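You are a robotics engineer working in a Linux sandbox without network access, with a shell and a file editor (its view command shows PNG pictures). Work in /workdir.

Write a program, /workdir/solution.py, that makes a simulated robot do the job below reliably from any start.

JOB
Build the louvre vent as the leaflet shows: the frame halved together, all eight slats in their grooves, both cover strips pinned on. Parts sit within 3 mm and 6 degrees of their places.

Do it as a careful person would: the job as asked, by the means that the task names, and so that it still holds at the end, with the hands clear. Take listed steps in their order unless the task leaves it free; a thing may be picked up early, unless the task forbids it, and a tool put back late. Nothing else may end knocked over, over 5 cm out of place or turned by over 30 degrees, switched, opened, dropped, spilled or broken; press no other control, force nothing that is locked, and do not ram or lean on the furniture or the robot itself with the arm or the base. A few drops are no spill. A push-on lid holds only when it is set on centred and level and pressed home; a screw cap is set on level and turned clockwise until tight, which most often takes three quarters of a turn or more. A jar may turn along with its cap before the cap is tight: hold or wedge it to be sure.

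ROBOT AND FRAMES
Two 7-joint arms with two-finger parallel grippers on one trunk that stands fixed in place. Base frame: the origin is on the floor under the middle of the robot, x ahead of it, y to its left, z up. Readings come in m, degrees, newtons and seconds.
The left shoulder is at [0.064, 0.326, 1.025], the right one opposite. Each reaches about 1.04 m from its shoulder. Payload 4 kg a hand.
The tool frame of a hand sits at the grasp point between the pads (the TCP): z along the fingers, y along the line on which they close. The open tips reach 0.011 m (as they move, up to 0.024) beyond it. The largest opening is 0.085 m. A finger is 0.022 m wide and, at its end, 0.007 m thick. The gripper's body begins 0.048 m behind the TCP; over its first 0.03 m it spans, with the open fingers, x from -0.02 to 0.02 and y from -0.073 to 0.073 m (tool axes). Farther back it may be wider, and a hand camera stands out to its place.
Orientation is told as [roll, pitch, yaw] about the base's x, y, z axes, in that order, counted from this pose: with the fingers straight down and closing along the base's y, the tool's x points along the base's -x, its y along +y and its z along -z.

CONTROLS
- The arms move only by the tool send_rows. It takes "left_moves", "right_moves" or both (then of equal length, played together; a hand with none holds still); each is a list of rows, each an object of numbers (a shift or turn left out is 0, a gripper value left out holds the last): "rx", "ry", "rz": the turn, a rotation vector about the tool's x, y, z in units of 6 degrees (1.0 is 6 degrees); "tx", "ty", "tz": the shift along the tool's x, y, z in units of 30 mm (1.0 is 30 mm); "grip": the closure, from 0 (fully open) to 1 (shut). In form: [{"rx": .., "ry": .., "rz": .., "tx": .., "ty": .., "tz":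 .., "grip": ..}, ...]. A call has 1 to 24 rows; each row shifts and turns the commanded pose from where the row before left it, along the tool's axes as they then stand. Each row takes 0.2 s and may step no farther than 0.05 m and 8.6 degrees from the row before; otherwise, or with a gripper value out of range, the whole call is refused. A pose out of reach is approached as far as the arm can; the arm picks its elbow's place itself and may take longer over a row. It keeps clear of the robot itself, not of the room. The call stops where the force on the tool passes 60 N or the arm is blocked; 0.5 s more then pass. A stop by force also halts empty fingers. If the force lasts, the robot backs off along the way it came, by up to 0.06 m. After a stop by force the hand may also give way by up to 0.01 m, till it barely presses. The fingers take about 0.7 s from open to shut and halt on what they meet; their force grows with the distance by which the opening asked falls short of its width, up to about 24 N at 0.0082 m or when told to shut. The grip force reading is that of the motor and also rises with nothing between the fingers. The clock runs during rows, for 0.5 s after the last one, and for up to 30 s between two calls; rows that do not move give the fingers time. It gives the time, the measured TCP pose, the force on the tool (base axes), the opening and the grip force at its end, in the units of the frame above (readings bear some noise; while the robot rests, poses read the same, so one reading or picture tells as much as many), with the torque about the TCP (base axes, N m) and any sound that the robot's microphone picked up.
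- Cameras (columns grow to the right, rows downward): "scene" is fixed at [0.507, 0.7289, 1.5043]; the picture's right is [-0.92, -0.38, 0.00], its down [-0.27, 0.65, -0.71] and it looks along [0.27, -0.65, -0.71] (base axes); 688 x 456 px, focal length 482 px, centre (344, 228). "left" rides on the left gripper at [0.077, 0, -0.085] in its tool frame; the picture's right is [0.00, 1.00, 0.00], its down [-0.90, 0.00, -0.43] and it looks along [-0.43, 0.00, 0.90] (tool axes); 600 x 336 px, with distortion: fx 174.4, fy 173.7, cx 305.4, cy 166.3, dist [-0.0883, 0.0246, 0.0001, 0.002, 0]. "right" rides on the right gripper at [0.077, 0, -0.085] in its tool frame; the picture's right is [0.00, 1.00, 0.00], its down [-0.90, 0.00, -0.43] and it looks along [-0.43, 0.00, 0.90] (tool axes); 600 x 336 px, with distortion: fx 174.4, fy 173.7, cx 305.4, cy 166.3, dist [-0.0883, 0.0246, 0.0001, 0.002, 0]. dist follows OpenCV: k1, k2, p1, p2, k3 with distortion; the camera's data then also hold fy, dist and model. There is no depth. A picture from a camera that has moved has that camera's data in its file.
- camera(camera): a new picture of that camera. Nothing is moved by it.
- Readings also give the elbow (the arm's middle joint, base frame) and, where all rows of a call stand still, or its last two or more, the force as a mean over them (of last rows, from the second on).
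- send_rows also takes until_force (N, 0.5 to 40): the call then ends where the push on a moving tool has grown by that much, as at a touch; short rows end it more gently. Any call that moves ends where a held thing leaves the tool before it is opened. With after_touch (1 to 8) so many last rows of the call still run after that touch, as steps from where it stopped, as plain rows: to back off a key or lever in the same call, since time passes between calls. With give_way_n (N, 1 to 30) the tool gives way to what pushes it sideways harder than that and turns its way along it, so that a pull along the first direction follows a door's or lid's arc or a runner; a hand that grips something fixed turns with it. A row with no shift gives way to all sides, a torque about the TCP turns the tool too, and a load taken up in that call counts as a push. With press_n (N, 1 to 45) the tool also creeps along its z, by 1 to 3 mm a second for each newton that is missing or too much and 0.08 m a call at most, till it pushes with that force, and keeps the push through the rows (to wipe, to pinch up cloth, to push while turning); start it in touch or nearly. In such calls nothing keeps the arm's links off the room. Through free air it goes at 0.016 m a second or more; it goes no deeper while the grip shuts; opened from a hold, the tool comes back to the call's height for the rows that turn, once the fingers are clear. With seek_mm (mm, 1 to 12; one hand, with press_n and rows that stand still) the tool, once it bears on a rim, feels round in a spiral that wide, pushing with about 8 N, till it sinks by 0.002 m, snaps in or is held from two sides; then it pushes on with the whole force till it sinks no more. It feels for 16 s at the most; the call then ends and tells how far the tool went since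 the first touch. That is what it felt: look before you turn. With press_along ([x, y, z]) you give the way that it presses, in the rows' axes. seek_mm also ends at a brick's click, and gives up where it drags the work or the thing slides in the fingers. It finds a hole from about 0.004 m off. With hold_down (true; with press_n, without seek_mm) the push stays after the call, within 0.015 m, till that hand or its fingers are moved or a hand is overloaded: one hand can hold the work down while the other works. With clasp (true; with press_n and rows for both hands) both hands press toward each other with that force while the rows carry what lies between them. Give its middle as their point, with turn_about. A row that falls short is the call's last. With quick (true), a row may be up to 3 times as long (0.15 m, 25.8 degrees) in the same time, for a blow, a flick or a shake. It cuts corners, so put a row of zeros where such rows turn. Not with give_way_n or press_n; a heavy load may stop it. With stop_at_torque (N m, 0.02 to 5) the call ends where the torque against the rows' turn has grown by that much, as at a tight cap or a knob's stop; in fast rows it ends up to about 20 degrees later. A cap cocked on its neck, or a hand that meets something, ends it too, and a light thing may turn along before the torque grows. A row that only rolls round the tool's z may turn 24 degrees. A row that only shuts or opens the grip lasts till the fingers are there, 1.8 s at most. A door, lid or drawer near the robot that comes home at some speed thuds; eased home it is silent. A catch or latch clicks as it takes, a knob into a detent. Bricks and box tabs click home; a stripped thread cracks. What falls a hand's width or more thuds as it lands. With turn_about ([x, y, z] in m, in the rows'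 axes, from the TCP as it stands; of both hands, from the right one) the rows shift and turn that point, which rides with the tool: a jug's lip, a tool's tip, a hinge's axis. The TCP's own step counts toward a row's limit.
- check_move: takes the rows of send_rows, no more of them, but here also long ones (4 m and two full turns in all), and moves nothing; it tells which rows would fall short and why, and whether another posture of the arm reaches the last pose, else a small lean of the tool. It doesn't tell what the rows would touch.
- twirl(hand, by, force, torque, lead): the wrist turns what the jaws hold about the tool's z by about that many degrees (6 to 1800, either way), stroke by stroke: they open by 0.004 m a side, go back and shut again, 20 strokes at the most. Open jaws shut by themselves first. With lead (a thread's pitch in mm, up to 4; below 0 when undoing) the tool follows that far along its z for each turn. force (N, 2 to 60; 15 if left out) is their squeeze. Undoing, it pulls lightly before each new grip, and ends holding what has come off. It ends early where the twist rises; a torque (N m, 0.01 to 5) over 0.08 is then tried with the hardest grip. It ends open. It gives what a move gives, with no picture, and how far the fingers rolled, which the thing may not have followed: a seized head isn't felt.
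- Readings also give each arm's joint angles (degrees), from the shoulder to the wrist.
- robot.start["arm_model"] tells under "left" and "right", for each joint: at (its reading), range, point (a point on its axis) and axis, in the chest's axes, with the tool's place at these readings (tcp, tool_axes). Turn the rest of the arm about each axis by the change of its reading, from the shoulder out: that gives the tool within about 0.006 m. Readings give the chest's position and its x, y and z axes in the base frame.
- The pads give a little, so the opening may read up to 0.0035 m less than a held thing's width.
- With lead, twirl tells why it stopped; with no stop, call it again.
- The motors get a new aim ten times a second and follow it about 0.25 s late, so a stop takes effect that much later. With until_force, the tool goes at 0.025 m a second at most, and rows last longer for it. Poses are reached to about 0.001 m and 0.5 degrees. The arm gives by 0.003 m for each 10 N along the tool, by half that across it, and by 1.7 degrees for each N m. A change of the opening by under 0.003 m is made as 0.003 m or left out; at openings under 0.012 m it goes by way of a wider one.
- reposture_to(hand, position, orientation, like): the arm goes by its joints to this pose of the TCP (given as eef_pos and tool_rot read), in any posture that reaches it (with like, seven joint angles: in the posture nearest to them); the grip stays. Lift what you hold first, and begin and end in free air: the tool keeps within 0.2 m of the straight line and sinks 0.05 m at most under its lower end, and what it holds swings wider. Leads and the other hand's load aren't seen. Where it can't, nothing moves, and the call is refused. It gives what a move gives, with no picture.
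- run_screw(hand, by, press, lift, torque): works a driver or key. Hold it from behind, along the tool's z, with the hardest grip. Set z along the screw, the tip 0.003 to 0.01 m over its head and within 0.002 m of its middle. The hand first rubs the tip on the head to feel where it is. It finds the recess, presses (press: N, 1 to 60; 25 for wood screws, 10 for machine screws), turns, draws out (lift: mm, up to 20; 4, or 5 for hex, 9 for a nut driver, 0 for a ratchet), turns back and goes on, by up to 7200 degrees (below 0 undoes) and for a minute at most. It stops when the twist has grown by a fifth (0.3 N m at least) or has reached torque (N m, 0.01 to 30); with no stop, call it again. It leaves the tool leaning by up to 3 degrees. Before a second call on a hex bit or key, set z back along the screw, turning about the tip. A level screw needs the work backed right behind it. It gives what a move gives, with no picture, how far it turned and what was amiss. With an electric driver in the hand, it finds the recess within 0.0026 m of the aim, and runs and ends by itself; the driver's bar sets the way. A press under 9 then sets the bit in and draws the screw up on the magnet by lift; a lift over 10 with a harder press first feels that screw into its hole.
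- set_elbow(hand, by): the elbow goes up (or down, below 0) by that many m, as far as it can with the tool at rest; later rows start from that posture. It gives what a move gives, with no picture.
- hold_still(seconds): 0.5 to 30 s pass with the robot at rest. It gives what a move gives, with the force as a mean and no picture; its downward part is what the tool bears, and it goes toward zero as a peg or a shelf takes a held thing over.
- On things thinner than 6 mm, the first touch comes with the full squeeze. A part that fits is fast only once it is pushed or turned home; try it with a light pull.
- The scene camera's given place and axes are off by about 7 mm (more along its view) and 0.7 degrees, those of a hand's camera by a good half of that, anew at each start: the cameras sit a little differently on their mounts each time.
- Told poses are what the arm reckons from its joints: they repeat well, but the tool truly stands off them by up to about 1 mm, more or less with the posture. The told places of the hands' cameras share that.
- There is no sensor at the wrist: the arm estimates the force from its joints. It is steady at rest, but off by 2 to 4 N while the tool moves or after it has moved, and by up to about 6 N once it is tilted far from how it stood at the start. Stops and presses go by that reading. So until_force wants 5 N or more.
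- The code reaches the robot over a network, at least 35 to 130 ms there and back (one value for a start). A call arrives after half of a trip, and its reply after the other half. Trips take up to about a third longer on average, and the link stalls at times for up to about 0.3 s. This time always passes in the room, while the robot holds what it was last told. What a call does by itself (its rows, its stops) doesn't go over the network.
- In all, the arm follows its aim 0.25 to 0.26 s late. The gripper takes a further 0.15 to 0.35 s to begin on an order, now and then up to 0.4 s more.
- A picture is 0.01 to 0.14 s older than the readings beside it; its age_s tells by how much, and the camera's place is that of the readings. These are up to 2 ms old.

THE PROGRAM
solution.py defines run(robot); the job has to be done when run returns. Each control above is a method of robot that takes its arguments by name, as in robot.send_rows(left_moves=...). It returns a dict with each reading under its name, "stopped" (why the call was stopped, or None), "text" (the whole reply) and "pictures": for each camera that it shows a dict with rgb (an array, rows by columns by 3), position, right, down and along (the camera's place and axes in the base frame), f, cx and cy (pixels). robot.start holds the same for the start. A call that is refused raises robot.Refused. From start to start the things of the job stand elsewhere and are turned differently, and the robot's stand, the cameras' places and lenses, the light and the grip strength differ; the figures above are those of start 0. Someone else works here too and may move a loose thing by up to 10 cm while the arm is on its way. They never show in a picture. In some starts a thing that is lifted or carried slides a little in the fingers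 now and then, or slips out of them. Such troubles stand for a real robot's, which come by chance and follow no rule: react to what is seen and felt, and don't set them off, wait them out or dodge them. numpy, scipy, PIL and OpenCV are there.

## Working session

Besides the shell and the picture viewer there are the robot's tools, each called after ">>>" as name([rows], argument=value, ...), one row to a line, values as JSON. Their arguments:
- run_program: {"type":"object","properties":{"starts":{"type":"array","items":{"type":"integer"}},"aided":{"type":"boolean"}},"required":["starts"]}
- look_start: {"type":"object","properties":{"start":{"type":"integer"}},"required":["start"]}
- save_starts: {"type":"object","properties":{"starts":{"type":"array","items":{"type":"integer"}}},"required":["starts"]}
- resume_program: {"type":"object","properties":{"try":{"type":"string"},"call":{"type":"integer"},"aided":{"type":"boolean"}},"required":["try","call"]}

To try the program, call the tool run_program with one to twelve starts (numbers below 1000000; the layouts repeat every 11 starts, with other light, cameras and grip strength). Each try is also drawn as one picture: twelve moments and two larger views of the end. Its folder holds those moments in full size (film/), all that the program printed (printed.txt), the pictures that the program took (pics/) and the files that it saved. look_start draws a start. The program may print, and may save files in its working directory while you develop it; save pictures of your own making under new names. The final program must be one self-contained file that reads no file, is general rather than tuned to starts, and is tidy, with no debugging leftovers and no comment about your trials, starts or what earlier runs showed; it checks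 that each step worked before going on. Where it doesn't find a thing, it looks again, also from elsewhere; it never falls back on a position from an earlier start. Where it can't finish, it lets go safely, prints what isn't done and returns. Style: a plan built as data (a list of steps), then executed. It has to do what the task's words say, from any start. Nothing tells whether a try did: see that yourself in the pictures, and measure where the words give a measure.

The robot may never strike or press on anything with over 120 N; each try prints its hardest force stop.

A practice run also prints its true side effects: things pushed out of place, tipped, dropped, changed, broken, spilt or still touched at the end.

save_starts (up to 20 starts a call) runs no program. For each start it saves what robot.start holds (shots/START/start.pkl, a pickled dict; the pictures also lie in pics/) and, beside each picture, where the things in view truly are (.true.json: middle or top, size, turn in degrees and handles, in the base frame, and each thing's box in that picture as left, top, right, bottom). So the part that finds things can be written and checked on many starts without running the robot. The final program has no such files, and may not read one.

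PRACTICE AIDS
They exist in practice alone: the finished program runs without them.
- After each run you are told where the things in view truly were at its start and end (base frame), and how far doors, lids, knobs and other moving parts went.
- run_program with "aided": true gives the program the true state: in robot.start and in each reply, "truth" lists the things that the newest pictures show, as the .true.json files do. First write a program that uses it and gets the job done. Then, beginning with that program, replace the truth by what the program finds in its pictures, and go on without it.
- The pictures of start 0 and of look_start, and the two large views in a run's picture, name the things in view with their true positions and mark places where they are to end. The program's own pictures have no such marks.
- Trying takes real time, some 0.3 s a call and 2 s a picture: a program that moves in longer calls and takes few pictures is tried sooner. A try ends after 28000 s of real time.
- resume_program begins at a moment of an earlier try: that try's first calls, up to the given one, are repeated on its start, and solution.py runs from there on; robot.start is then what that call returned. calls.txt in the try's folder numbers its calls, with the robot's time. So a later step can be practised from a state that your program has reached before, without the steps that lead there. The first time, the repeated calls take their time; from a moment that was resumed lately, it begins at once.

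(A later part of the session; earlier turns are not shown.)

>>> run_program(starts=[50,51,52,53,54,55,56,57,58,59,60], aided=true)

```text
start 50: the program ran to its end; ended at 680 s after 469 calls; force stops 0; side effects: none; picture: runs/042_start50/film.png
truly, at the start (base frame, m): far vent side middle [0.86, 0.005, 0.762], turned -93.0 degrees; near vent side middle [0.701, -0.022, 0.762], turned -97.0 degrees; vent end middle [0.657, -0.23, 0.762], turned -85.0 degrees; cover strip middle [0.742, -0.352, 0.746], turned -1.0 degrees; vent end middle [0.742, -0.279, 0.762], turned -88.0 degrees; cover strip middle [0.72, -0.427, 0.746], turned -7.0 degrees; louvre slat middle [0.788, 0.415, 0.769], turned -104.0 degrees; louvre slat middle [0.781, 0.387, 0.769], turned -104.0 degrees; louvre slat middle [0.774, 0.358, 0.769], turned -104.0 degrees; louvre slat middle [0.767, 0.33, 0.769], turned -104.0 degrees; louvre slat middle [0.76, 0.302, 0.769], turned -104.0 degrees; louvre slat middle [0.753, 0.274, 0.769], turned -104.0 degrees; louvre slat middle [0.746, 0.246, 0.769], turned -104.0 degrees; louvre slat middle [0.739, 0.218, 0.769], turned -104.0 degrees; headed pin middle [0.623, 0.38, 0.769], turned -90.0 degrees; headed pin middle [0.624, 0.342, 0.769], turned -90.0 degrees
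truly, at the end (base frame, m): far vent side middle [0.744, 0.01, 0.762], turned -98.0 degrees; near vent side middle [0.585, 0.034, 0.762], turned -98.0 degrees; vent end middle [0.685, 0.16, 0.762], turned -99.0 degrees; cover strip middle [0.744, 0.009, 0.79], turned 82.0 degrees; vent end middle [0.644, -0.117, 0.762], turned -99.0 degrees; cover strip middle [0.586, 0.034, 0.79], turned 82.0 degrees; louvre slat middle [0.649, -0.079, 0.764], turned -99.0 degrees; louvre slat middle [0.653, -0.05, 0.764], turned -99.0 degrees; louvre slat middle [0.657, -0.022, 0.764], turned -99.0 degrees; louvre slat middle [0.662, 0.007, 0.764], turned -99.0 degrees; louvre slat middle [0.666, 0.036, 0.764], turned -99.0 degrees; louvre slat middle [0.67, 0.065, 0.764], turned -99.0 degrees; louvre slat middle [0.675, 0.093, 0.764], turned -99.0 degrees; louvre slat middle [0.679, 0.122, 0.764], turned -99.0 degrees; headed pin middle [0.606, 0.172, 0.789], turned 97.0 degrees; headed pin middle [0.565, -0.105, 0.789], turned -113.0 degrees
[275] cover strip 1: the cover strip 1 slipped out of the fingers
[407] pin 4: the pin 4 slipped out of the fingers
[464] The louvre vent is built.
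[469] VERDICT 2.3 1.2 1.9 2.4 1.8 1.6 2.2 2.0 1.7 1.4 2.3 2.0 1.9 3.1 1.5 2.1 ? ?

start 51: the program ran to its end; ended at 638 s after 449 calls; force stops 0; side effects: none; picture: runs/042_start51/film.png
truly, at the start (base frame, m): far vent side middle [0.821, -0.03, 0.762], turned -116.0 degrees; near vent side middle [0.657, 0.029, 0.762], turned -75.0 degrees; vent end middle [0.724, -0.235, 0.762], turned -94.0 degrees; cover strip middle [0.732, -0.338, 0.746], turned -4.0 degrees; vent end middle [0.749, -0.289, 0.762], turned -90.0 degrees; cover strip middle [0.791, -0.426, 0.746], turned -1.0 degrees; louvre slat middle [0.776, 0.432, 0.769], turned -94.0 degrees; louvre slat middle [0.774, 0.403, 0.769], turned -94.0 degrees; louvre slat middle [0.772, 0.374, 0.769], turned -94.0 degrees; louvre slat middle [0.77, 0.345, 0.769], turned -94.0 degrees; louvre slat middle [0.768, 0.317, 0.769], turned -94.0 degrees; louvre slat middle [0.766, 0.288, 0.769], turned -94.0 degrees; louvre slat middle [0.764, 0.259, 0.769], turned -94.0 degrees; louvre slat middle [0.762, 0.23, 0.769], turned -94.0 degrees; headed pin middle [0.615, 0.398, 0.769], turned -90.0 degrees; headed pin middle [0.615, 0.36, 0.769], turned -90.0 degrees
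truly, at the end (base frame, m): far vent side middle [0.731, 0.033, 0.762], turned -96.0 degrees; near vent side middle [0.571, 0.048, 0.762], turned -95.0 degrees; vent end middle [0.665, 0.18, 0.762], turned -95.0 degrees; cover strip middle [0.731, 0.033, 0.79], turned 84.0 degrees; vent end middle [0.638, -0.099, 0.762], turned -95.0 degrees; cover strip middle [0.572, 0.048, 0.79], turned 85.0 degrees; louvre slat middle [0.641, -0.061, 0.764], turned -95.0 degrees; louvre slat middle [0.643, -0.032, 0.764], turned -95.0 degrees; louvre slat middle [0.646, -0.003, 0.764], turned -95.0 degrees; louvre slat middle [0.649, 0.026, 0.764], turned -95.0 degrees; louvre slat middle [0.652, 0.055, 0.764], turned -95.0 degrees; louvre slat middle [0.655, 0.083, 0.764], turned -95.0 degrees; louvre slat middle [0.658, 0.112, 0.764], turned -95.0 degrees; louvre slat middle [0.66, 0.141, 0.764], turned -95.0 degrees; headed pin middle [0.585, 0.187, 0.789], turned -73.0 degrees; headed pin middle [0.559, -0.092, 0.789], turned -112.0 degrees
[268] cover strip 1: the cover strip 1 slipped out of the fingers
[444] The louvre vent is built.
[449] VERDICT 0.8 0.6 0.6 0.7 0.3 1.1 0.9 0.8 0.7 0.5 0.3 1.0 0.6 0.8 1.2 0.3 ? ?

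start 52: the program ran to its end; ended at 596 s after 403 calls; force stops 0; side effects: none; picture: runs/042_start52/film.png
truly, at the start (base frame, m): far vent side middle [0.794, -0.025, 0.762], turned -104.0 degrees; near vent side middle [0.626, -0.037, 0.762], turned -108.0 degrees; vent end middle [0.736, -0.229, 0.762], turned -88.0 degrees; cover strip middle [0.738, -0.343, 0.746], turned 1.0 degrees; vent end middle [0.717, -0.283, 0.762], turned -83.0 degrees; cover strip middle [0.8, -0.453, 0.746], turned 12.0 degrees; louvre slat middle [0.736, 0.422, 0.769], turned -92.0 degrees; louvre slat middle [0.735, 0.393, 0.769], turned -92.0 degrees; louvre slat middle [0.733, 0.364, 0.769], turned -92.0 degrees; louvre slat middle [0.732, 0.335, 0.769], turned -92.0 degrees; louvre slat middle [0.731, 0.306, 0.769], turned -92.0 degrees; louvre slat middle [0.73, 0.277, 0.769], turned -92.0 degrees; louvre slat middle [0.728, 0.248, 0.769], turned -92.0 degrees; louvre slat middle [0.727, 0.219, 0.769], turned -92.0 degrees; headed pin middle [0.577, 0.283, 0.769], turned -93.0 degrees; headed pin middle [0.575, 0.246, 0.769], turned -93.0 degrees
truly, at the end (base frame, m): far vent side middle [0.781, -0.014, 0.762], turned -102.0 degrees; near vent side middle [0.624, 0.02, 0.762], turned -102.0 degrees; vent end middle [0.732, 0.14, 0.762], turned -102.0 degrees; cover strip middle [0.781, -0.014, 0.79], turned 78.0 degrees; vent end middle [0.673, -0.134, 0.762], turned -102.0 degrees; cover strip middle [0.624, 0.02, 0.79], turned 78.0 degrees; louvre slat middle [0.681, -0.097, 0.764], turned -102.0 degrees; louvre slat middle [0.687, -0.068, 0.764], turned -102.0 degrees; louvre slat middle [0.693, -0.04, 0.764], turned -102.0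 degrees; louvre slat middle [0.699, -0.011, 0.764], turned -102.0 degrees; louvre slat middle [0.705, 0.017, 0.764], turned -102.0 degrees; louvre slat middle [0.711, 0.045, 0.764], turned -102.0 degrees; louvre slat middle [0.717, 0.074, 0.764], turned -102.0 degrees; louvre slat middle [0.723, 0.102, 0.764], turned -102.0 degrees; headed pin middle [0.653, 0.157, 0.789], turned -76.0 degrees; headed pin middle [0.594, -0.117, 0.789], turned -113.0 degrees
[398] The louvre vent is built.
[403] VERDICT 1.3 0.9 1.1 1.4 0.5 0.8 0.5 1.1 0.9 0.9 1.5 1.4 0.9 1.3 0.7 1.7 ? ?

start 53: the program ran to its end; ended at 628 s after 432 calls; force stops 0; side effects: none; picture: runs/042_start53/film.png
truly, at the start (base frame, m): far vent side middle [0.775, -0.027, 0.762], turned -97.0 degrees; near vent side middle [0.693, 0.014, 0.762], turned -91.0 degrees; vent end middle [0.757, -0.237, 0.762], turned -89.0 degrees; cover strip middle [0.778, -0.34, 0.746], turned -4.0 degrees; vent end middle [0.698, -0.281, 0.762], turned -90.0 degrees; cover strip middle [0.814, -0.418, 0.746], turned 1.0 degrees; louvre slat middle [0.782, 0.444, 0.769], turned -101.0 degrees; louvre slat middle [0.776, 0.416, 0.769], turned -101.0 degrees; louvre slat middle [0.771, 0.387, 0.769], turned -101.0 degrees; louvre slat middle [0.765, 0.359, 0.769], turned -101.0 degrees; louvre slat middle [0.76, 0.33, 0.769], turned -101.0 degrees; louvre slat middle [0.754, 0.302, 0.769], turned -101.0 degrees; louvre slat middle [0.749, 0.273, 0.769], turned -101.0 degrees; louvre slat middle [0.743, 0.245, 0.769], turned -101.0 degrees; headed pin middle [0.573, 0.252, 0.769], turned -88.0 degrees; headed pin middle [0.575, 0.214, 0.769], turned -88.0 degrees
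truly, at the end (base frame, m): far vent side middle [0.791, -0.014, 0.762], turned -102.0 degrees; near vent side middle [0.634, 0.019, 0.762], turned -102.0 degrees; vent end middle [0.742, 0.14, 0.762], turned -102.0 degrees; cover strip middle [0.792, -0.013, 0.79], turned 78.0 degrees; vent end middle [0.684, -0.134, 0.762], turned -102.0 degrees; cover strip middle [0.635, 0.02, 0.79], turned 78.0 degrees; louvre slat middle [0.691, -0.097, 0.764], turned -102.0 degrees; louvre slat middle [0.697, -0.068, 0.764], turned -102.0 degrees; louvre slat middle [0.703, -0.04, 0.764], turned -102.0 degrees; louvre slat middle [0.709, -0.012, 0.764], turned -102.0 degrees; louvre slat middle [0.716, 0.017, 0.764], turned -102.0 degrees; louvre slat middle [0.721, 0.045, 0.764], turned -102.0 degrees; louvre slat middle [0.727, 0.074, 0.764], turned -102.0 degrees; louvre slat middle [0.734, 0.102, 0.764], turned -102.0 degrees; headed pin middle [0.663, 0.157, 0.789], turned -75.0 degrees; headed pin middle [0.606, -0.117, 0.789], turned -111.0 degrees
[222] slat 7: the slat 7 does not go into its grooves
[427] The louvre vent is built.
[432] VERDICT 1.0 1.2 0.6 0.7 1.4 1.0 1.2 1.5 0.7 1.3 0.9 0.8 0.7 1.0 0.6 0.7 ? ?

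start 54: the program ran to its end; ended at 677 s after 484 calls; force stops 0; side effects: none; picture: runs/042_start54/film.png
truly, at the start (base frame, m): far vent side middle [0.828, -0.021, 0.762], turned -96.0 degrees; near vent side middle [0.637, 0.0, 0.762], turned -98.0 degrees; vent end middle [0.753, -0.223, 0.762], turned -91.0 degrees; cover strip middle [0.717, -0.346, 0.746], turned 1.0 degrees; vent end middle [0.74, -0.288, 0.762], turned -96.0 degrees; cover strip middle [0.829, -0.44, 0.746], turned -13.0 degrees; louvre slat middle [0.78, 0.398, 0.769], turned -95.0 degrees; louvre slat middle [0.778, 0.37, 0.769], turned -95.0 degrees; louvre slat middle [0.776, 0.341, 0.769], turned -95.0 degrees; louvre slat middle [0.773, 0.312, 0.769], turned -95.0 degrees; louvre slat middle [0.771, 0.283, 0.769], turned -95.0 degrees; louvre slat middle [0.769, 0.254, 0.769], turned -95.0 degrees; louvre slat middle [0.766, 0.225, 0.769], turned -95.0 degrees; louvre slat middle [0.764, 0.196, 0.769], turned -95.0 degrees; headed pin middle [0.613, 0.376, 0.769], turned -92.0 degrees; headed pin middle [0.612, 0.338, 0.769], turned -92.0 degrees
truly, at the end (base frame, m): far vent side middle [0.75, -0.014, 0.762], turned -102.0 degrees; near vent side middle [0.593, 0.019, 0.762], turned -102.0 degrees; vent end middle [0.701, 0.14, 0.762], turned -102.0 degrees; cover strip middle [0.751, -0.013, 0.79], turned 78.0 degrees; vent end middle [0.643, -0.134, 0.762], turned -102.0 degrees; cover strip middle [0.594, 0.02, 0.79], turned 78.0 degrees; louvre slat middle [0.65, -0.097, 0.764], turned -102.0 degrees; louvre slat middle [0.657, -0.069, 0.764], turned -102.0 degrees; louvre slat middle [0.662, -0.04, 0.764], turned -102.0 degrees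; louvre slat middle [0.668, -0.012, 0.764], turned -102.0 degrees; louvre slat middle [0.675, 0.017, 0.764], turned -102.0 degrees; louvre slat middle [0.681, 0.045, 0.764], turned -102.0 degrees; louvre slat middle [0.686, 0.073, 0.764], turned -102.0 degrees; louvre slat middle [0.693, 0.102, 0.764], turned -102.0 degrees; headed pin middle [0.622, 0.156, 0.789], turned -76.0 degrees; headed pin middle [0.565, -0.118, 0.789], turned -113.0 degrees
[244] cover strip 1: the holes of the cover strip 1 are not over those of the frame
[479] The louvre vent is built.
[484] VERDICT 0.5 0.7 0.5 0.5 1.3 0.8 1.1 1.2 0.1 0.3 1.1 0.2 1.0 1.0 0.2 0.4 ? ?

start 55: the program ran to its end; ended at 583 s after 403 calls; force stops 0; side effects: none; picture: runs/042_start55/film.png
truly, at the start (base frame, m): far vent side middle [0.849, -0.016, 0.762], turned -93.0 degrees; near vent side middle [0.565, 0.029, 0.762], turned -94.0 degrees; vent end middle [0.797, -0.231, 0.762], turned -95.0 degrees; cover strip middle [0.755, -0.345, 0.746], turned -2.0 degrees; vent end middle [0.721, -0.297, 0.762], turned -90.0 degrees; cover strip middle [0.768, -0.446, 0.746], turned 6.0 degrees; louvre slat middle [0.773, 0.447, 0.769], turned -98.0 degrees; louvre slat middle [0.769, 0.418, 0.769], turned -98.0 degrees; louvre slat middle [0.765, 0.389, 0.769], turned -98.0 degrees; louvre slat middle [0.762, 0.361, 0.769], turned -98.0 degrees; louvre slat middle [0.758, 0.332, 0.769], turned -98.0 degrees; louvre slat middle [0.754, 0.303, 0.769], turned -98.0 degrees; louvre slat middle [0.75, 0.274, 0.769], turned -98.0 degrees; louvre slat middle [0.746, 0.246, 0.769], turned -98.0 degrees; headed pin middle [0.606, 0.397, 0.769], turned -94.0 degrees; headed pin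 middle [0.603, 0.359, 0.769], turned -94.0 degrees
truly, at the end (base frame, m): far vent side middle [0.732, 0.032, 0.762], turned -96.0 degrees; near vent side middle [0.573, 0.05, 0.762], turned -96.0 degrees; vent end middle [0.668, 0.18, 0.762], turned -96.0 degrees; cover strip middle [0.732, 0.032, 0.79], turned 84.0 degrees; vent end middle [0.637, -0.098, 0.762], turned -97.0 degrees; cover strip middle [0.574, 0.05, 0.79], turned 84.0 degrees; louvre slat middle [0.64, -0.06, 0.764], turned -97.0 degrees; louvre slat middle [0.645, -0.031, 0.764], turned -97.0 degrees; louvre slat middle [0.647, -0.003, 0.764], turned -97.0 degrees; louvre slat middle [0.65, 0.026, 0.764], turned -97.0 degrees; louvre slat middle [0.653, 0.055, 0.764], turned -97.0 degrees; louvre slat middle [0.658, 0.084, 0.764], turned -97.0 degrees; louvre slat middle [0.661, 0.113, 0.764], turned -97.0 degrees; louvre slat middle [0.664, 0.141, 0.764], turned -97.0 degrees; headed pin middle [0.589, 0.189, 0.789], turned -74.0 degrees; headed pin middle [0.558, -0.089, 0.789], turned -113.0 degrees
[398] The louvre vent is built.
[403] VERDICT 1.2 1.1 1.0 1.3 1.6 1.2 1.9 1.9 1.8 1.5 1.2 1.9 1.5 1.2 1.2 1.3 ? ?

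start 56: the program ran to its end; ended at 653 s after 431 calls; force stops 0; side effects: none; picture: runs/042_start56/film.png
truly, at the start (base frame, m): far vent side middle [0.838, -0.018, 0.762], turned -103.0 degrees; near vent side middle [0.655, 0.026, 0.762], turned -91.0 degrees; vent end middle [0.692, -0.223, 0.762], turned -90.0 degrees; cover strip middle [0.755, -0.344, 0.746], turned -3.0 degrees; vent end middle [0.733, -0.277, 0.762], turned -92.0 degrees; cover strip middle [0.726, -0.429, 0.746], turned 8.0 degrees; louvre slat middle [0.736, 0.452, 0.769], turned -91.0 degrees; louvre slat middle [0.736, 0.423, 0.769], turned -91.0 degrees; louvre slat middle [0.735, 0.394, 0.769], turned -91.0 degrees; louvre slat middle [0.735, 0.365, 0.769], turned -91.0 degrees; louvre slat middle [0.734, 0.336, 0.769], turned -91.0 degrees; louvre slat middle [0.734, 0.307, 0.769], turned -91.0 degrees; louvre slat middle [0.733, 0.278, 0.769], turned -91.0 degrees; louvre slat middle [0.733, 0.249, 0.769], turned -91.0 degrees; headed pin middle [0.581, 0.366, 0.769], turned -78.0 degrees; headed pin middle [0.589, 0.329, 0.769], turned -78.0 degrees
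truly, at the end (base frame, m): far vent side middle [0.742, 0.01, 0.762], turned -99.0 degrees; near vent side middle [0.584, 0.035, 0.762], turned -99.0 degrees; vent end middle [0.685, 0.161, 0.762], turned -99.0 degrees; cover strip middle [0.742, 0.01, 0.79], turned 81.0 degrees; vent end middle [0.642, -0.116, 0.762], turned -99.0 degrees; cover strip middle [0.584, 0.035, 0.79], turned 81.0 degrees; louvre slat middle [0.646, -0.078, 0.764], turned -99.0 degrees; louvre slat middle [0.652, -0.05, 0.764], turned -99.0 degrees; louvre slat middle [0.657, -0.021, 0.764], turned -99.0 degrees; louvre slat middle [0.661, 0.008, 0.764], turned -99.0 degrees; louvre slat middle [0.665, 0.036, 0.764], turned -99.0 degrees; louvre slat middle [0.67, 0.065, 0.764], turned -99.0 degrees; louvre slat middle [0.674, 0.093, 0.764], turned -99.0 degrees; louvre slat middle [0.678, 0.122, 0.764], turned -99.0 degrees; headed pin middle [0.606, 0.173, 0.789], turned -75.0 degrees; headed pin middle [0.562, -0.104, 0.789], turned -114.0 degrees
[286] cover strip 2: the holes of the cover strip 2 are not over those of the frame
[426] The louvre vent is built.
[431] VERDICT 0.7 0.7 1.3 1.0 0.7 0.9 1.3 0.8 0.5 0.7 0.8 0.5 0.7 0.7 0.5 0.8 ? ?

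start 57: the program ran to its end; ended at 1097 s after 735 calls; force stops 0; side effects: none; picture: runs/042_start57/film.png
truly, at the start (base frame, m): far vent side middle [0.824, -0.016, 0.762], turned -79.0 degrees; near vent side middle [0.568, 0.028, 0.762], turned -92.0 degrees; vent end middle [0.801, -0.229, 0.762], turned -92.0 degrees; cover strip middle [0.77, -0.338, 0.746], turned -3.0 degrees; vent end middle [0.687, -0.285, 0.762], turned -93.0 degrees; cover strip middle [0.694, -0.419, 0.746], turned -1.0 degrees; louvre slat middle [0.726, 0.437, 0.769], turned -81.0 degrees; louvre slat middle [0.73, 0.409, 0.769], turned -81.0 degrees; louvre slat middle [0.735, 0.38, 0.769], turned -81.0 degrees; louvre slat middle [0.739, 0.351, 0.769], turned -81.0 degrees; louvre slat middle [0.744, 0.323, 0.769], turned -81.0 degrees; louvre slat middle [0.748, 0.294, 0.769], turned -81.0 degrees; louvre slat middle [0.752, 0.265, 0.769], turned -81.0 degrees; louvre slat middle [0.757, 0.237, 0.769], turned -81.0 degrees; headed pin middle [0.613, 0.347, 0.769], turned -89.0 degrees; headed pin middle [0.613, 0.309, 0.769], turned -89.0 degrees
truly, at the end (base frame, m): far vent side middle [0.75, -0.015, 0.762], turned -101.0 degrees; near vent side middle [0.592, 0.016, 0.762], turned -101.0 degrees; vent end middle [0.698, 0.137, 0.762], turned -101.0 degrees; cover strip middle [0.749, -0.016, 0.79], turned 79.0 degrees; vent end middle [0.644, -0.137, 0.762], turned -101.0 degrees; cover strip middle [0.593, 0.016, 0.79], turned 79.0 degrees; louvre slat middle [0.65, -0.099, 0.764], turned -101.0 degrees; louvre slat middle [0.656, -0.071, 0.764], turned -101.0 degrees; louvre slat middle [0.662, -0.043, 0.764], turned -101.0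 degrees; louvre slat middle [0.667, -0.014, 0.764], turned -101.0 degrees; louvre slat middle [0.674, 0.014, 0.764], turned -101.0 degrees; louvre slat middle [0.679, 0.043, 0.764], turned -101.0 degrees; louvre slat middle [0.685, 0.071, 0.764], turned -101.0 degrees; louvre slat middle [0.69, 0.099, 0.764], turned -101.0 degrees; headed pin middle [0.62, 0.153, 0.789], turned -76.0 degrees; headed pin middle [0.565, -0.122, 0.789], turned -113.0 degrees
[117] slat 1: the slat 1 slipped out of the fingers
[231] slat 6: the slat 6 has slid in the fingers
[271] slat 7: the slat 7 does not go into its grooves
[349] cover strip 2: the holes of the cover strip 2 are not over those of the frame
[355] cover strip 2: the cover strip 2 slipped out of the fingers
[436] pin 2: the pin 2 slipped out of the fingers
[460] pin 2: the pin 2 was not caught
[484] pin 2: the pin 2 was not caught
[509] pin 2: the pin 2 was not caught
[534] pin 2: the pin 2 was not caught
[558] pin 2: the pin 2 was not caught
[582] pin 2: the pin 2 was not caught
[616] pin 2: the pin 2 was not caught
[730] The louvre vent is built.
[735] VERDICT 1.4 0.7 1.0 1.7 1.2 1.2 1.6 1.2 1.7 1.0 1.5 1.8 1.3 1.8 1.2 1.5 ? ?

start 58: the program ran to its end; ended at 700 s after 488 calls; force stops 0; side effects: none; picture: runs/042_start58/film.png
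truly, at the start (base frame, m): far vent side middle [0.775, 0.002, 0.762], turned -91.0 degrees; near vent side middle [0.631, -0.016, 0.762], turned -90.0 degrees; vent end middle [0.732, -0.232, 0.762], turned -86.0 degrees; cover strip middle [0.811, -0.351, 0.746], turned 1.0 degrees; vent end middle [0.739, -0.277, 0.762], turned -89.0 degrees; cover strip middle [0.767, -0.42, 0.746], turned 4.0 degrees; louvre slat middle [0.778, 0.46, 0.769], turned -94.0 degrees; louvre slat middle [0.776, 0.431, 0.769], turned -94.0 degrees; louvre slat middle [0.774, 0.402, 0.769], turned -94.0 degrees; louvre slat middle [0.772, 0.373, 0.769], turned -94.0 degrees; louvre slat middle [0.77, 0.344, 0.769], turned -94.0 degrees; louvre slat middle [0.768, 0.315, 0.769], turned -94.0 degrees; louvre slat middle [0.766, 0.286, 0.769], turned -94.0 degrees; louvre slat middle [0.764, 0.258, 0.769], turned -94.0 degrees; headed pin middle [0.613, 0.385, 0.769], turned -76.0 degrees; headed pin middle [0.623, 0.349, 0.769], turned -76.0 degrees
truly, at the end (base frame, m): far vent side middle [0.732, 0.033, 0.762], turned -96.0 degrees; near vent side middle [0.573, 0.049, 0.762], turned -96.0 degrees; vent end middle [0.666, 0.181, 0.762], turned -96.0 degrees; cover strip middle [0.732, 0.033, 0.79], turned 84.0 degrees; vent end middle [0.639, -0.098, 0.762], turned -96.0 degrees; cover strip middle [0.573, 0.049, 0.79], turned 84.0 degrees; louvre slat middle [0.642, -0.06, 0.764], turned -96.0 degrees; louvre slat middle [0.644, -0.031, 0.764], turned -96.0 degrees; louvre slat middle [0.647, -0.002, 0.764], turned -96.0 degrees; louvre slat middle [0.65, 0.027, 0.764], turned -96.0 degrees; louvre slat middle [0.653, 0.055, 0.764], turned -96.0 degrees; louvre slat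 middle [0.657, 0.084, 0.764], turned -96.0 degrees; louvre slat middle [0.659, 0.113, 0.764], turned -96.0 degrees; louvre slat middle [0.662, 0.142, 0.764], turned -96.0 degrees; headed pin middle [0.587, 0.188, 0.789], turned -73.0 degrees; headed pin middle [0.559, -0.09, 0.789], turned -113.0 degrees
[219] slat 7: the slat 7 has slid in the fingers
[242] slat 7: the slat 7 slipped out of the fingers
[483] The louvre vent is built.
[488] VERDICT 0.7 0.7 0.8 0.8 0.6 1.3 1.2 1.0 1.1 0.7 0.7 0.6 0.7 0.7 0.7 0.9 ? ?

start 59: the program ran to its end; ended at 632 s after 452 calls; force stops 0; side effects: none; picture: runs/042_start59/film.png
truly, at the start (base frame, m): far vent side middle [0.788, -0.019, 0.762], turned -77.0 degrees; near vent side middle [0.695, 0.014, 0.762], turned -85.0 degrees; vent end middle [0.679, -0.232, 0.762], turned -93.0 degrees; cover strip middle [0.85, -0.345, 0.746], turned 3.0 degrees; vent end middle [0.681, -0.276, 0.762], turned -90.0 degrees; cover strip middle [0.719, -0.443, 0.746], turned -16.0 degrees; louvre slat middle [0.769, 0.437, 0.769], turned -93.0 degrees; louvre slat middle [0.767, 0.408, 0.769], turned -93.0 degrees; louvre slat middle [0.766, 0.379, 0.769], turned -93.0 degrees; louvre slat middle [0.764, 0.35, 0.769], turned -93.0 degrees; louvre slat middle [0.762, 0.321, 0.769], turned -93.0 degrees; louvre slat middle [0.761, 0.292, 0.769], turned -93.0 degrees; louvre slat middle [0.759, 0.263, 0.769], turned -93.0 degrees; louvre slat middle [0.757, 0.234, 0.769], turned -93.0 degrees; headed pin middle [0.575, 0.372, 0.769], turned -92.0 degrees; headed pin middle [0.574, 0.334, 0.769], turned -92.0 degrees
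truly, at the end (base frame, m): far vent side middle [0.731, 0.034, 0.762], turned -96.0 degrees; near vent side middle [0.571, 0.051, 0.762], turned -96.0 degrees; vent end middle [0.666, 0.181, 0.762], turned -96.0 degrees; cover strip middle [0.731, 0.034, 0.79], turned 84.0 degrees; vent end middle [0.636, -0.097, 0.762], turned -96.0 degrees; cover strip middle [0.572, 0.051, 0.79], turned 84.0 degrees; louvre slat middle [0.639, -0.059, 0.764], turned -96.0 degrees; louvre slat middle [0.644, -0.03, 0.764], turned -96.0 degrees; louvre slat middle [0.646, -0.001, 0.764], turned -96.0 degrees; louvre slat middle [0.649, 0.027, 0.764], turned -96.0 degrees; louvre slat middle [0.651, 0.056, 0.764], turned -96.0 degrees; louvre slat middle [0.655, 0.085, 0.764], turned -96.0 degrees; louvre slat middle [0.658, 0.114, 0.764], turned -96.0 degrees; louvre slat middle [0.661, 0.143, 0.764], turned -96.0 degrees; headed pin middle [0.586, 0.19, 0.789], turned -73.0 degrees; headed pin middle [0.557, -0.089, 0.789], turned -107.0 degrees
[447] The louvre vent is built.
[452] VERDICT 1.2 0.9 0.6 0.4 1.0 1.1 0.7 0.3 1.3 0.4 0.6 0.7 1.2 1.2 0.7 0.7 ? ?

start 60: the program ran to its end; ended at 700 s after 467 calls; force stops 0; side effects: none; picture: runs/042_start60/film.png
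truly, at the start (base frame, m): far vent side middle [0.791, -0.026, 0.762], turned -110.0 degrees; near vent side middle [0.603, -0.015, 0.762], turned -105.0 degrees; vent end middle [0.692, -0.224, 0.762], turned -91.0 degrees; cover strip middle [0.723, -0.334, 0.746], turned 0.0 degrees; vent end middle [0.663, -0.278, 0.762], turned -97.0 degrees; cover strip middle [0.784, -0.43, 0.746], turned -10.0 degrees; louvre slat middle [0.767, 0.404, 0.769], turned -102.0 degrees; louvre slat middle [0.761, 0.376, 0.769], turned -102.0 degrees; louvre slat middle [0.755, 0.347, 0.769], turned -102.0 degrees; louvre slat middle [0.749, 0.319, 0.769], turned -102.0 degrees; louvre slat middle [0.743, 0.29, 0.769], turned -102.0 degrees; louvre slat middle [0.736, 0.262, 0.769], turned -102.0 degrees; louvre slat middle [0.73, 0.234, 0.769], turned -102.0 degrees; louvre slat middle [0.724, 0.205, 0.769], turned -102.0 degrees; headed pin middle [0.569, 0.306, 0.769], turned -82.0 degrees; headed pin middle [0.575, 0.268, 0.769], turned -82.0 degrees
truly, at the end (base frame, m): far vent side middle [0.791, -0.015, 0.762], turned -102.0 degrees; near vent side middle [0.634, 0.019, 0.762], turned -102.0 degrees; vent end middle [0.742, 0.138, 0.762], turned -102.0 degrees; cover strip middle [0.791, -0.016, 0.79], turned 78.0 degrees; vent end middle [0.684, -0.136, 0.762], turned -102.0 degrees; cover strip middle [0.635, 0.019, 0.79], turned 78.0 degrees; louvre slat middle [0.691, -0.098, 0.764], turned -102.0 degrees; louvre slat middle [0.697, -0.069, 0.764], turned -102.0 degrees; louvre slat middle [0.703, -0.041, 0.764], turned -102.0 degrees; louvre slat middle [0.709, -0.013, 0.764], turned -102.0 degrees; louvre slat middle [0.715, 0.016, 0.764], turned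 -102.0 degrees; louvre slat middle [0.721, 0.044, 0.764], turned -102.0 degrees; louvre slat middle [0.727, 0.072, 0.764], turned -102.0 degrees; louvre slat middle [0.733, 0.101, 0.764], turned -102.0 degrees; headed pin middle [0.664, 0.155, 0.789], turned -76.0 degrees; headed pin middle [0.605, -0.118, 0.789], turned -114.0 degrees
[176] slat 4: the slat 4 slipped out of the fingers
[265] slat 8: the slat 8 has slid in the fingers
[324] cover strip 2: the holes of the cover strip 2 are not over those of the frame
[462] The louvre vent is built.
[467] VERDICT 1.0 0.4 1.8 1.6 1.4 0.8 1.1 1.5 0.9 1.2 1.6 1.0 0.9 2.0 0.4 1.4 ? ?
```

```bash
cd /workdir && cat dev/ends.py && python dev/ends.py 042; ./lg 042_start57 425 640 | grep -v "FEEL\|CAN_FOLLOW" | cut -c1-210 | head -70
```

```text
"""ends.py RUNPREFIX : first frame / last frame difference and last frame for each try -> v/a.png"""
import sys,glob,cv2,numpy as np
ims=[]
for d in sorted(sum((glob.glob(f'/workdir/runs/{p}_*') for p in sys.argv[1:]),[])):
    f=sorted(glob.glob(d+'/film/*.png'));a,b=cv2.imread(f[0]),cv2.imread(f[-1])
    g=lambda i:cv2.GaussianBlur(cv2.cvtColor(i,cv2.COLOR_BGR2GRAY),(0,0),1.2)
    diff=cv2.absdiff(g(a),g(b))>35
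    o=(255*(b/255.)**.7).astype(np.uint8);c,_=cv2.findContours(diff.astype(np.uint8),cv2.RETR_EXTERNAL,cv2.CHAIN_APPROX_NONE)
    cv2.drawContours(o,[k for k in c if cv2.contourArea(k)>60],-1,(0,255,0),1)
    o=o[20:420,100:560];o=cv2.resize(o,None,fx=.9,fy=.9,interpolation=cv2.INTER_AREA)
    cv2.putText(o,d.split('/')[-1],(4,16),0,.55,(0,255,255),2);ims.append(o)
k=4 if len(ims)!=6 and len(ims)!=9 else 3
ims+=[ims[0]*0]*(-len(ims)%k)
cv2.imwrite('/workdir/v/a.png',np.vstack([np.hstack(ims[i:i+k]) for i in range(0,len(ims),k)]))
[429] PRESS 0.0 8s
[429] ---- begin pin 2
[431]        pin block  [-0.02  0.32  0.    0.    0.   -0.1 ] [[40, 41], [14, 14]]  
[435] CHOOSE_ROUTE [array([777., 122., 778.])]
[436] PRINT pin 2: the pin 2 slipped out of the fingers
[446] SEARCH 5 80000 share 0.36 [612.29 271.33 790.24] tilt 171 5s TRUE [ 25.4 -25.9  23.6] BIG at [0.613, 0.309, 0.769] yaw -89.0 tilt 0
[446] STANDS_READY False
[446] ---- begin pin 2
[447] CHOOSE_ROUTE [array([ 641., -261.,  770.])]
[447] CHOOSE_PINCH ('left', 4.4, 7.5, 22, array([  -0.  ,   -0.  ,   -6.26,   61.56, -169.14,    0.  ]), array([  -0.  ,    0.  ,   -6.26,   -0.  , -180.  ,   -
[460] PRINT pin 2: the pin 2 was not caught
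[470] SEARCH 5 80000 share 0.32 [611.19 272.29 789.87] tilt 163 5s TRUE [-24.1  28.8  19.3] BIG at [0.613, 0.309, 0.769] yaw -89.0 tilt 0
[470] STANDS_READY False
[470] ---- begin pin 2
[471] CHOOSE_ROUTE [array([ 641., -261.,  770.])]
[471] CHOOSE_PINCH ('left', 4.4, 7.5, 22, array([   0.  ,    0.  ,   -6.26, -179.32,  -15.69,   -0.  ]), array([  -0.  ,    0.  ,   -6.26,   -0.  , -180.  ,   -
[484] PRINT pin 2: the pin 2 was not caught
[495] SEARCH 5 80000 share 0.34 [611.53 271.03 788.76] tilt 162 5s TRUE [-5.1 36.8 21.4] BIG at [0.613, 0.309, 0.769] yaw -89.0 tilt 0
[495] STANDS_READY False
[495] ---- begin pin 2
[496] CHOOSE_ROUTE [array([ 641., -261.,  770.])]
[496] DRAG False
[496] CHOOSE_PINCH ('left', 4.4, 7.5, 22, array([  0.  ,  -0.  , -12.26, 180.  ,  -0.  ,   0.  ]), array([  -0.  ,    0.  ,  -12.26,   -0.  , -180.  ,   -0.  ])
[509] PRINT pin 2: the pin 2 was not caught
[520] SEARCH 5 80000 share 0.34 [611.01 272.15 789.05] tilt 160 5s TRUE [ 36.1 -11.3  18.3] BIG at [0.613, 0.309, 0.769] yaw -89.0 tilt 0
[520] STANDS_READY False
[520] ---- begin pin 2
[521] CHOOSE_ROUTE [array([ 641., -261.,  770.])]
[521] CHOOSE_PINCH ('left', 4.4, 7.5, 22, array([  -0.  ,   -0.  ,   -6.26,   76.07, -163.14,    0.  ]), array([  -0.  ,    0.  ,   -6.26,   -0.  , -180.  ,   -
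[534] PRINT pin 2: the pin 2 was not caught
[544] SEARCH 5 80000 share 0.33 [611.19 272.04 789.56] tilt 163 5s TRUE [ 28.5 -24.6  19.3] BIG at [0.613, 0.309, 0.769] yaw -89.0 tilt 0
[544] STANDS_READY False
[544] ---- begin pin 2
[545] CHOOSE_ROUTE [array([ 641., -261.,  770.])]
[545] CHOOSE_PINCH ('left', 4.4, 7.5, 22, array([  -0.  ,    0.  ,  -12.26, -103.24, -147.45,   -0.  ]), array([  -0.  ,    0.  ,  -12.26,   -0.  , -180.  ,   -
[558] PRINT pin 2: the pin 2 was not caught
[568] SEARCH 5 80000 share 0.34 [611.12 271.63 789.69] tilt 164 5s TRUE [-36.7  -6.   21. ] BIG at [0.613, 0.309, 0.769] yaw -89.0 tilt 0
[568] STANDS_READY False
[568] ---- begin pin 2
[569] CHOOSE_ROUTE [array([ 641., -261.,  770.])]
[569] DRAG False
[569] CHOOSE_PINCH ('left', 4.4, 7.5, 22, array([  -0.  ,    0.  ,   -6.26,  -61.56, -169.14,   -0.  ]), array([  -0.  ,    0.  ,   -6.26,   -0.  , -180.  ,   -
[582] PRINT pin 2: the pin 2 was not caught
[592] SEARCH 5 80000 share 0.29 [616.03 278.89 774.46] tilt 45 5s TRUE [ 18.1   7.7 -23.6] BIG at [0.613, 0.309, 0.769] yaw -89.0 tilt 0
[602] SEARCH 5 30000 share 0.33 [611.58 271.61 789.02] tilt 164 5s TRUE [-37.4   0.3  20.1] BIG at [0.613, 0.309, 0.769] yaw -89.0 tilt 0
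[602] STANDS_READY False
[602] ---- begin pin 2
[603] CHOOSE_ROUTE [array([ 641., -261.,  770.])]
[603] CHOOSE_PINCH ('left', 4.4, 7.5, 22, array([   0.  ,    0.  ,  -12.26, -163.14,  -76.07,   -0.  ]), array([  -0.  ,    0.  ,  -12.26,   -0.  , -180.  ,   -
[616] PRINT pin 2: the pin 2 was not caught
[627] SEARCH 5 80000 share 0.37 [614.13 271.47 769.77] tilt 1 5s TRUE [ 10.5 -36.1  -0.4] BIG at [0.613, 0.309, 0.769] yaw -89.0 tilt 0
[627] STANDS_READY False
[627] ---- begin pin 2
[628] CHOOSE_ROUTE [array([778., 122., 778.])] 5s
[628] CHOOSE_PINCH ('left', 5.5, 16.0, 22, array([ -4.47,   0.  ,  47.67, -23.49,   0.  , 178.46]), array([ 4.47,  0.  , 47.67,  0.  , 15.  ,  0.  ])) 7s
```

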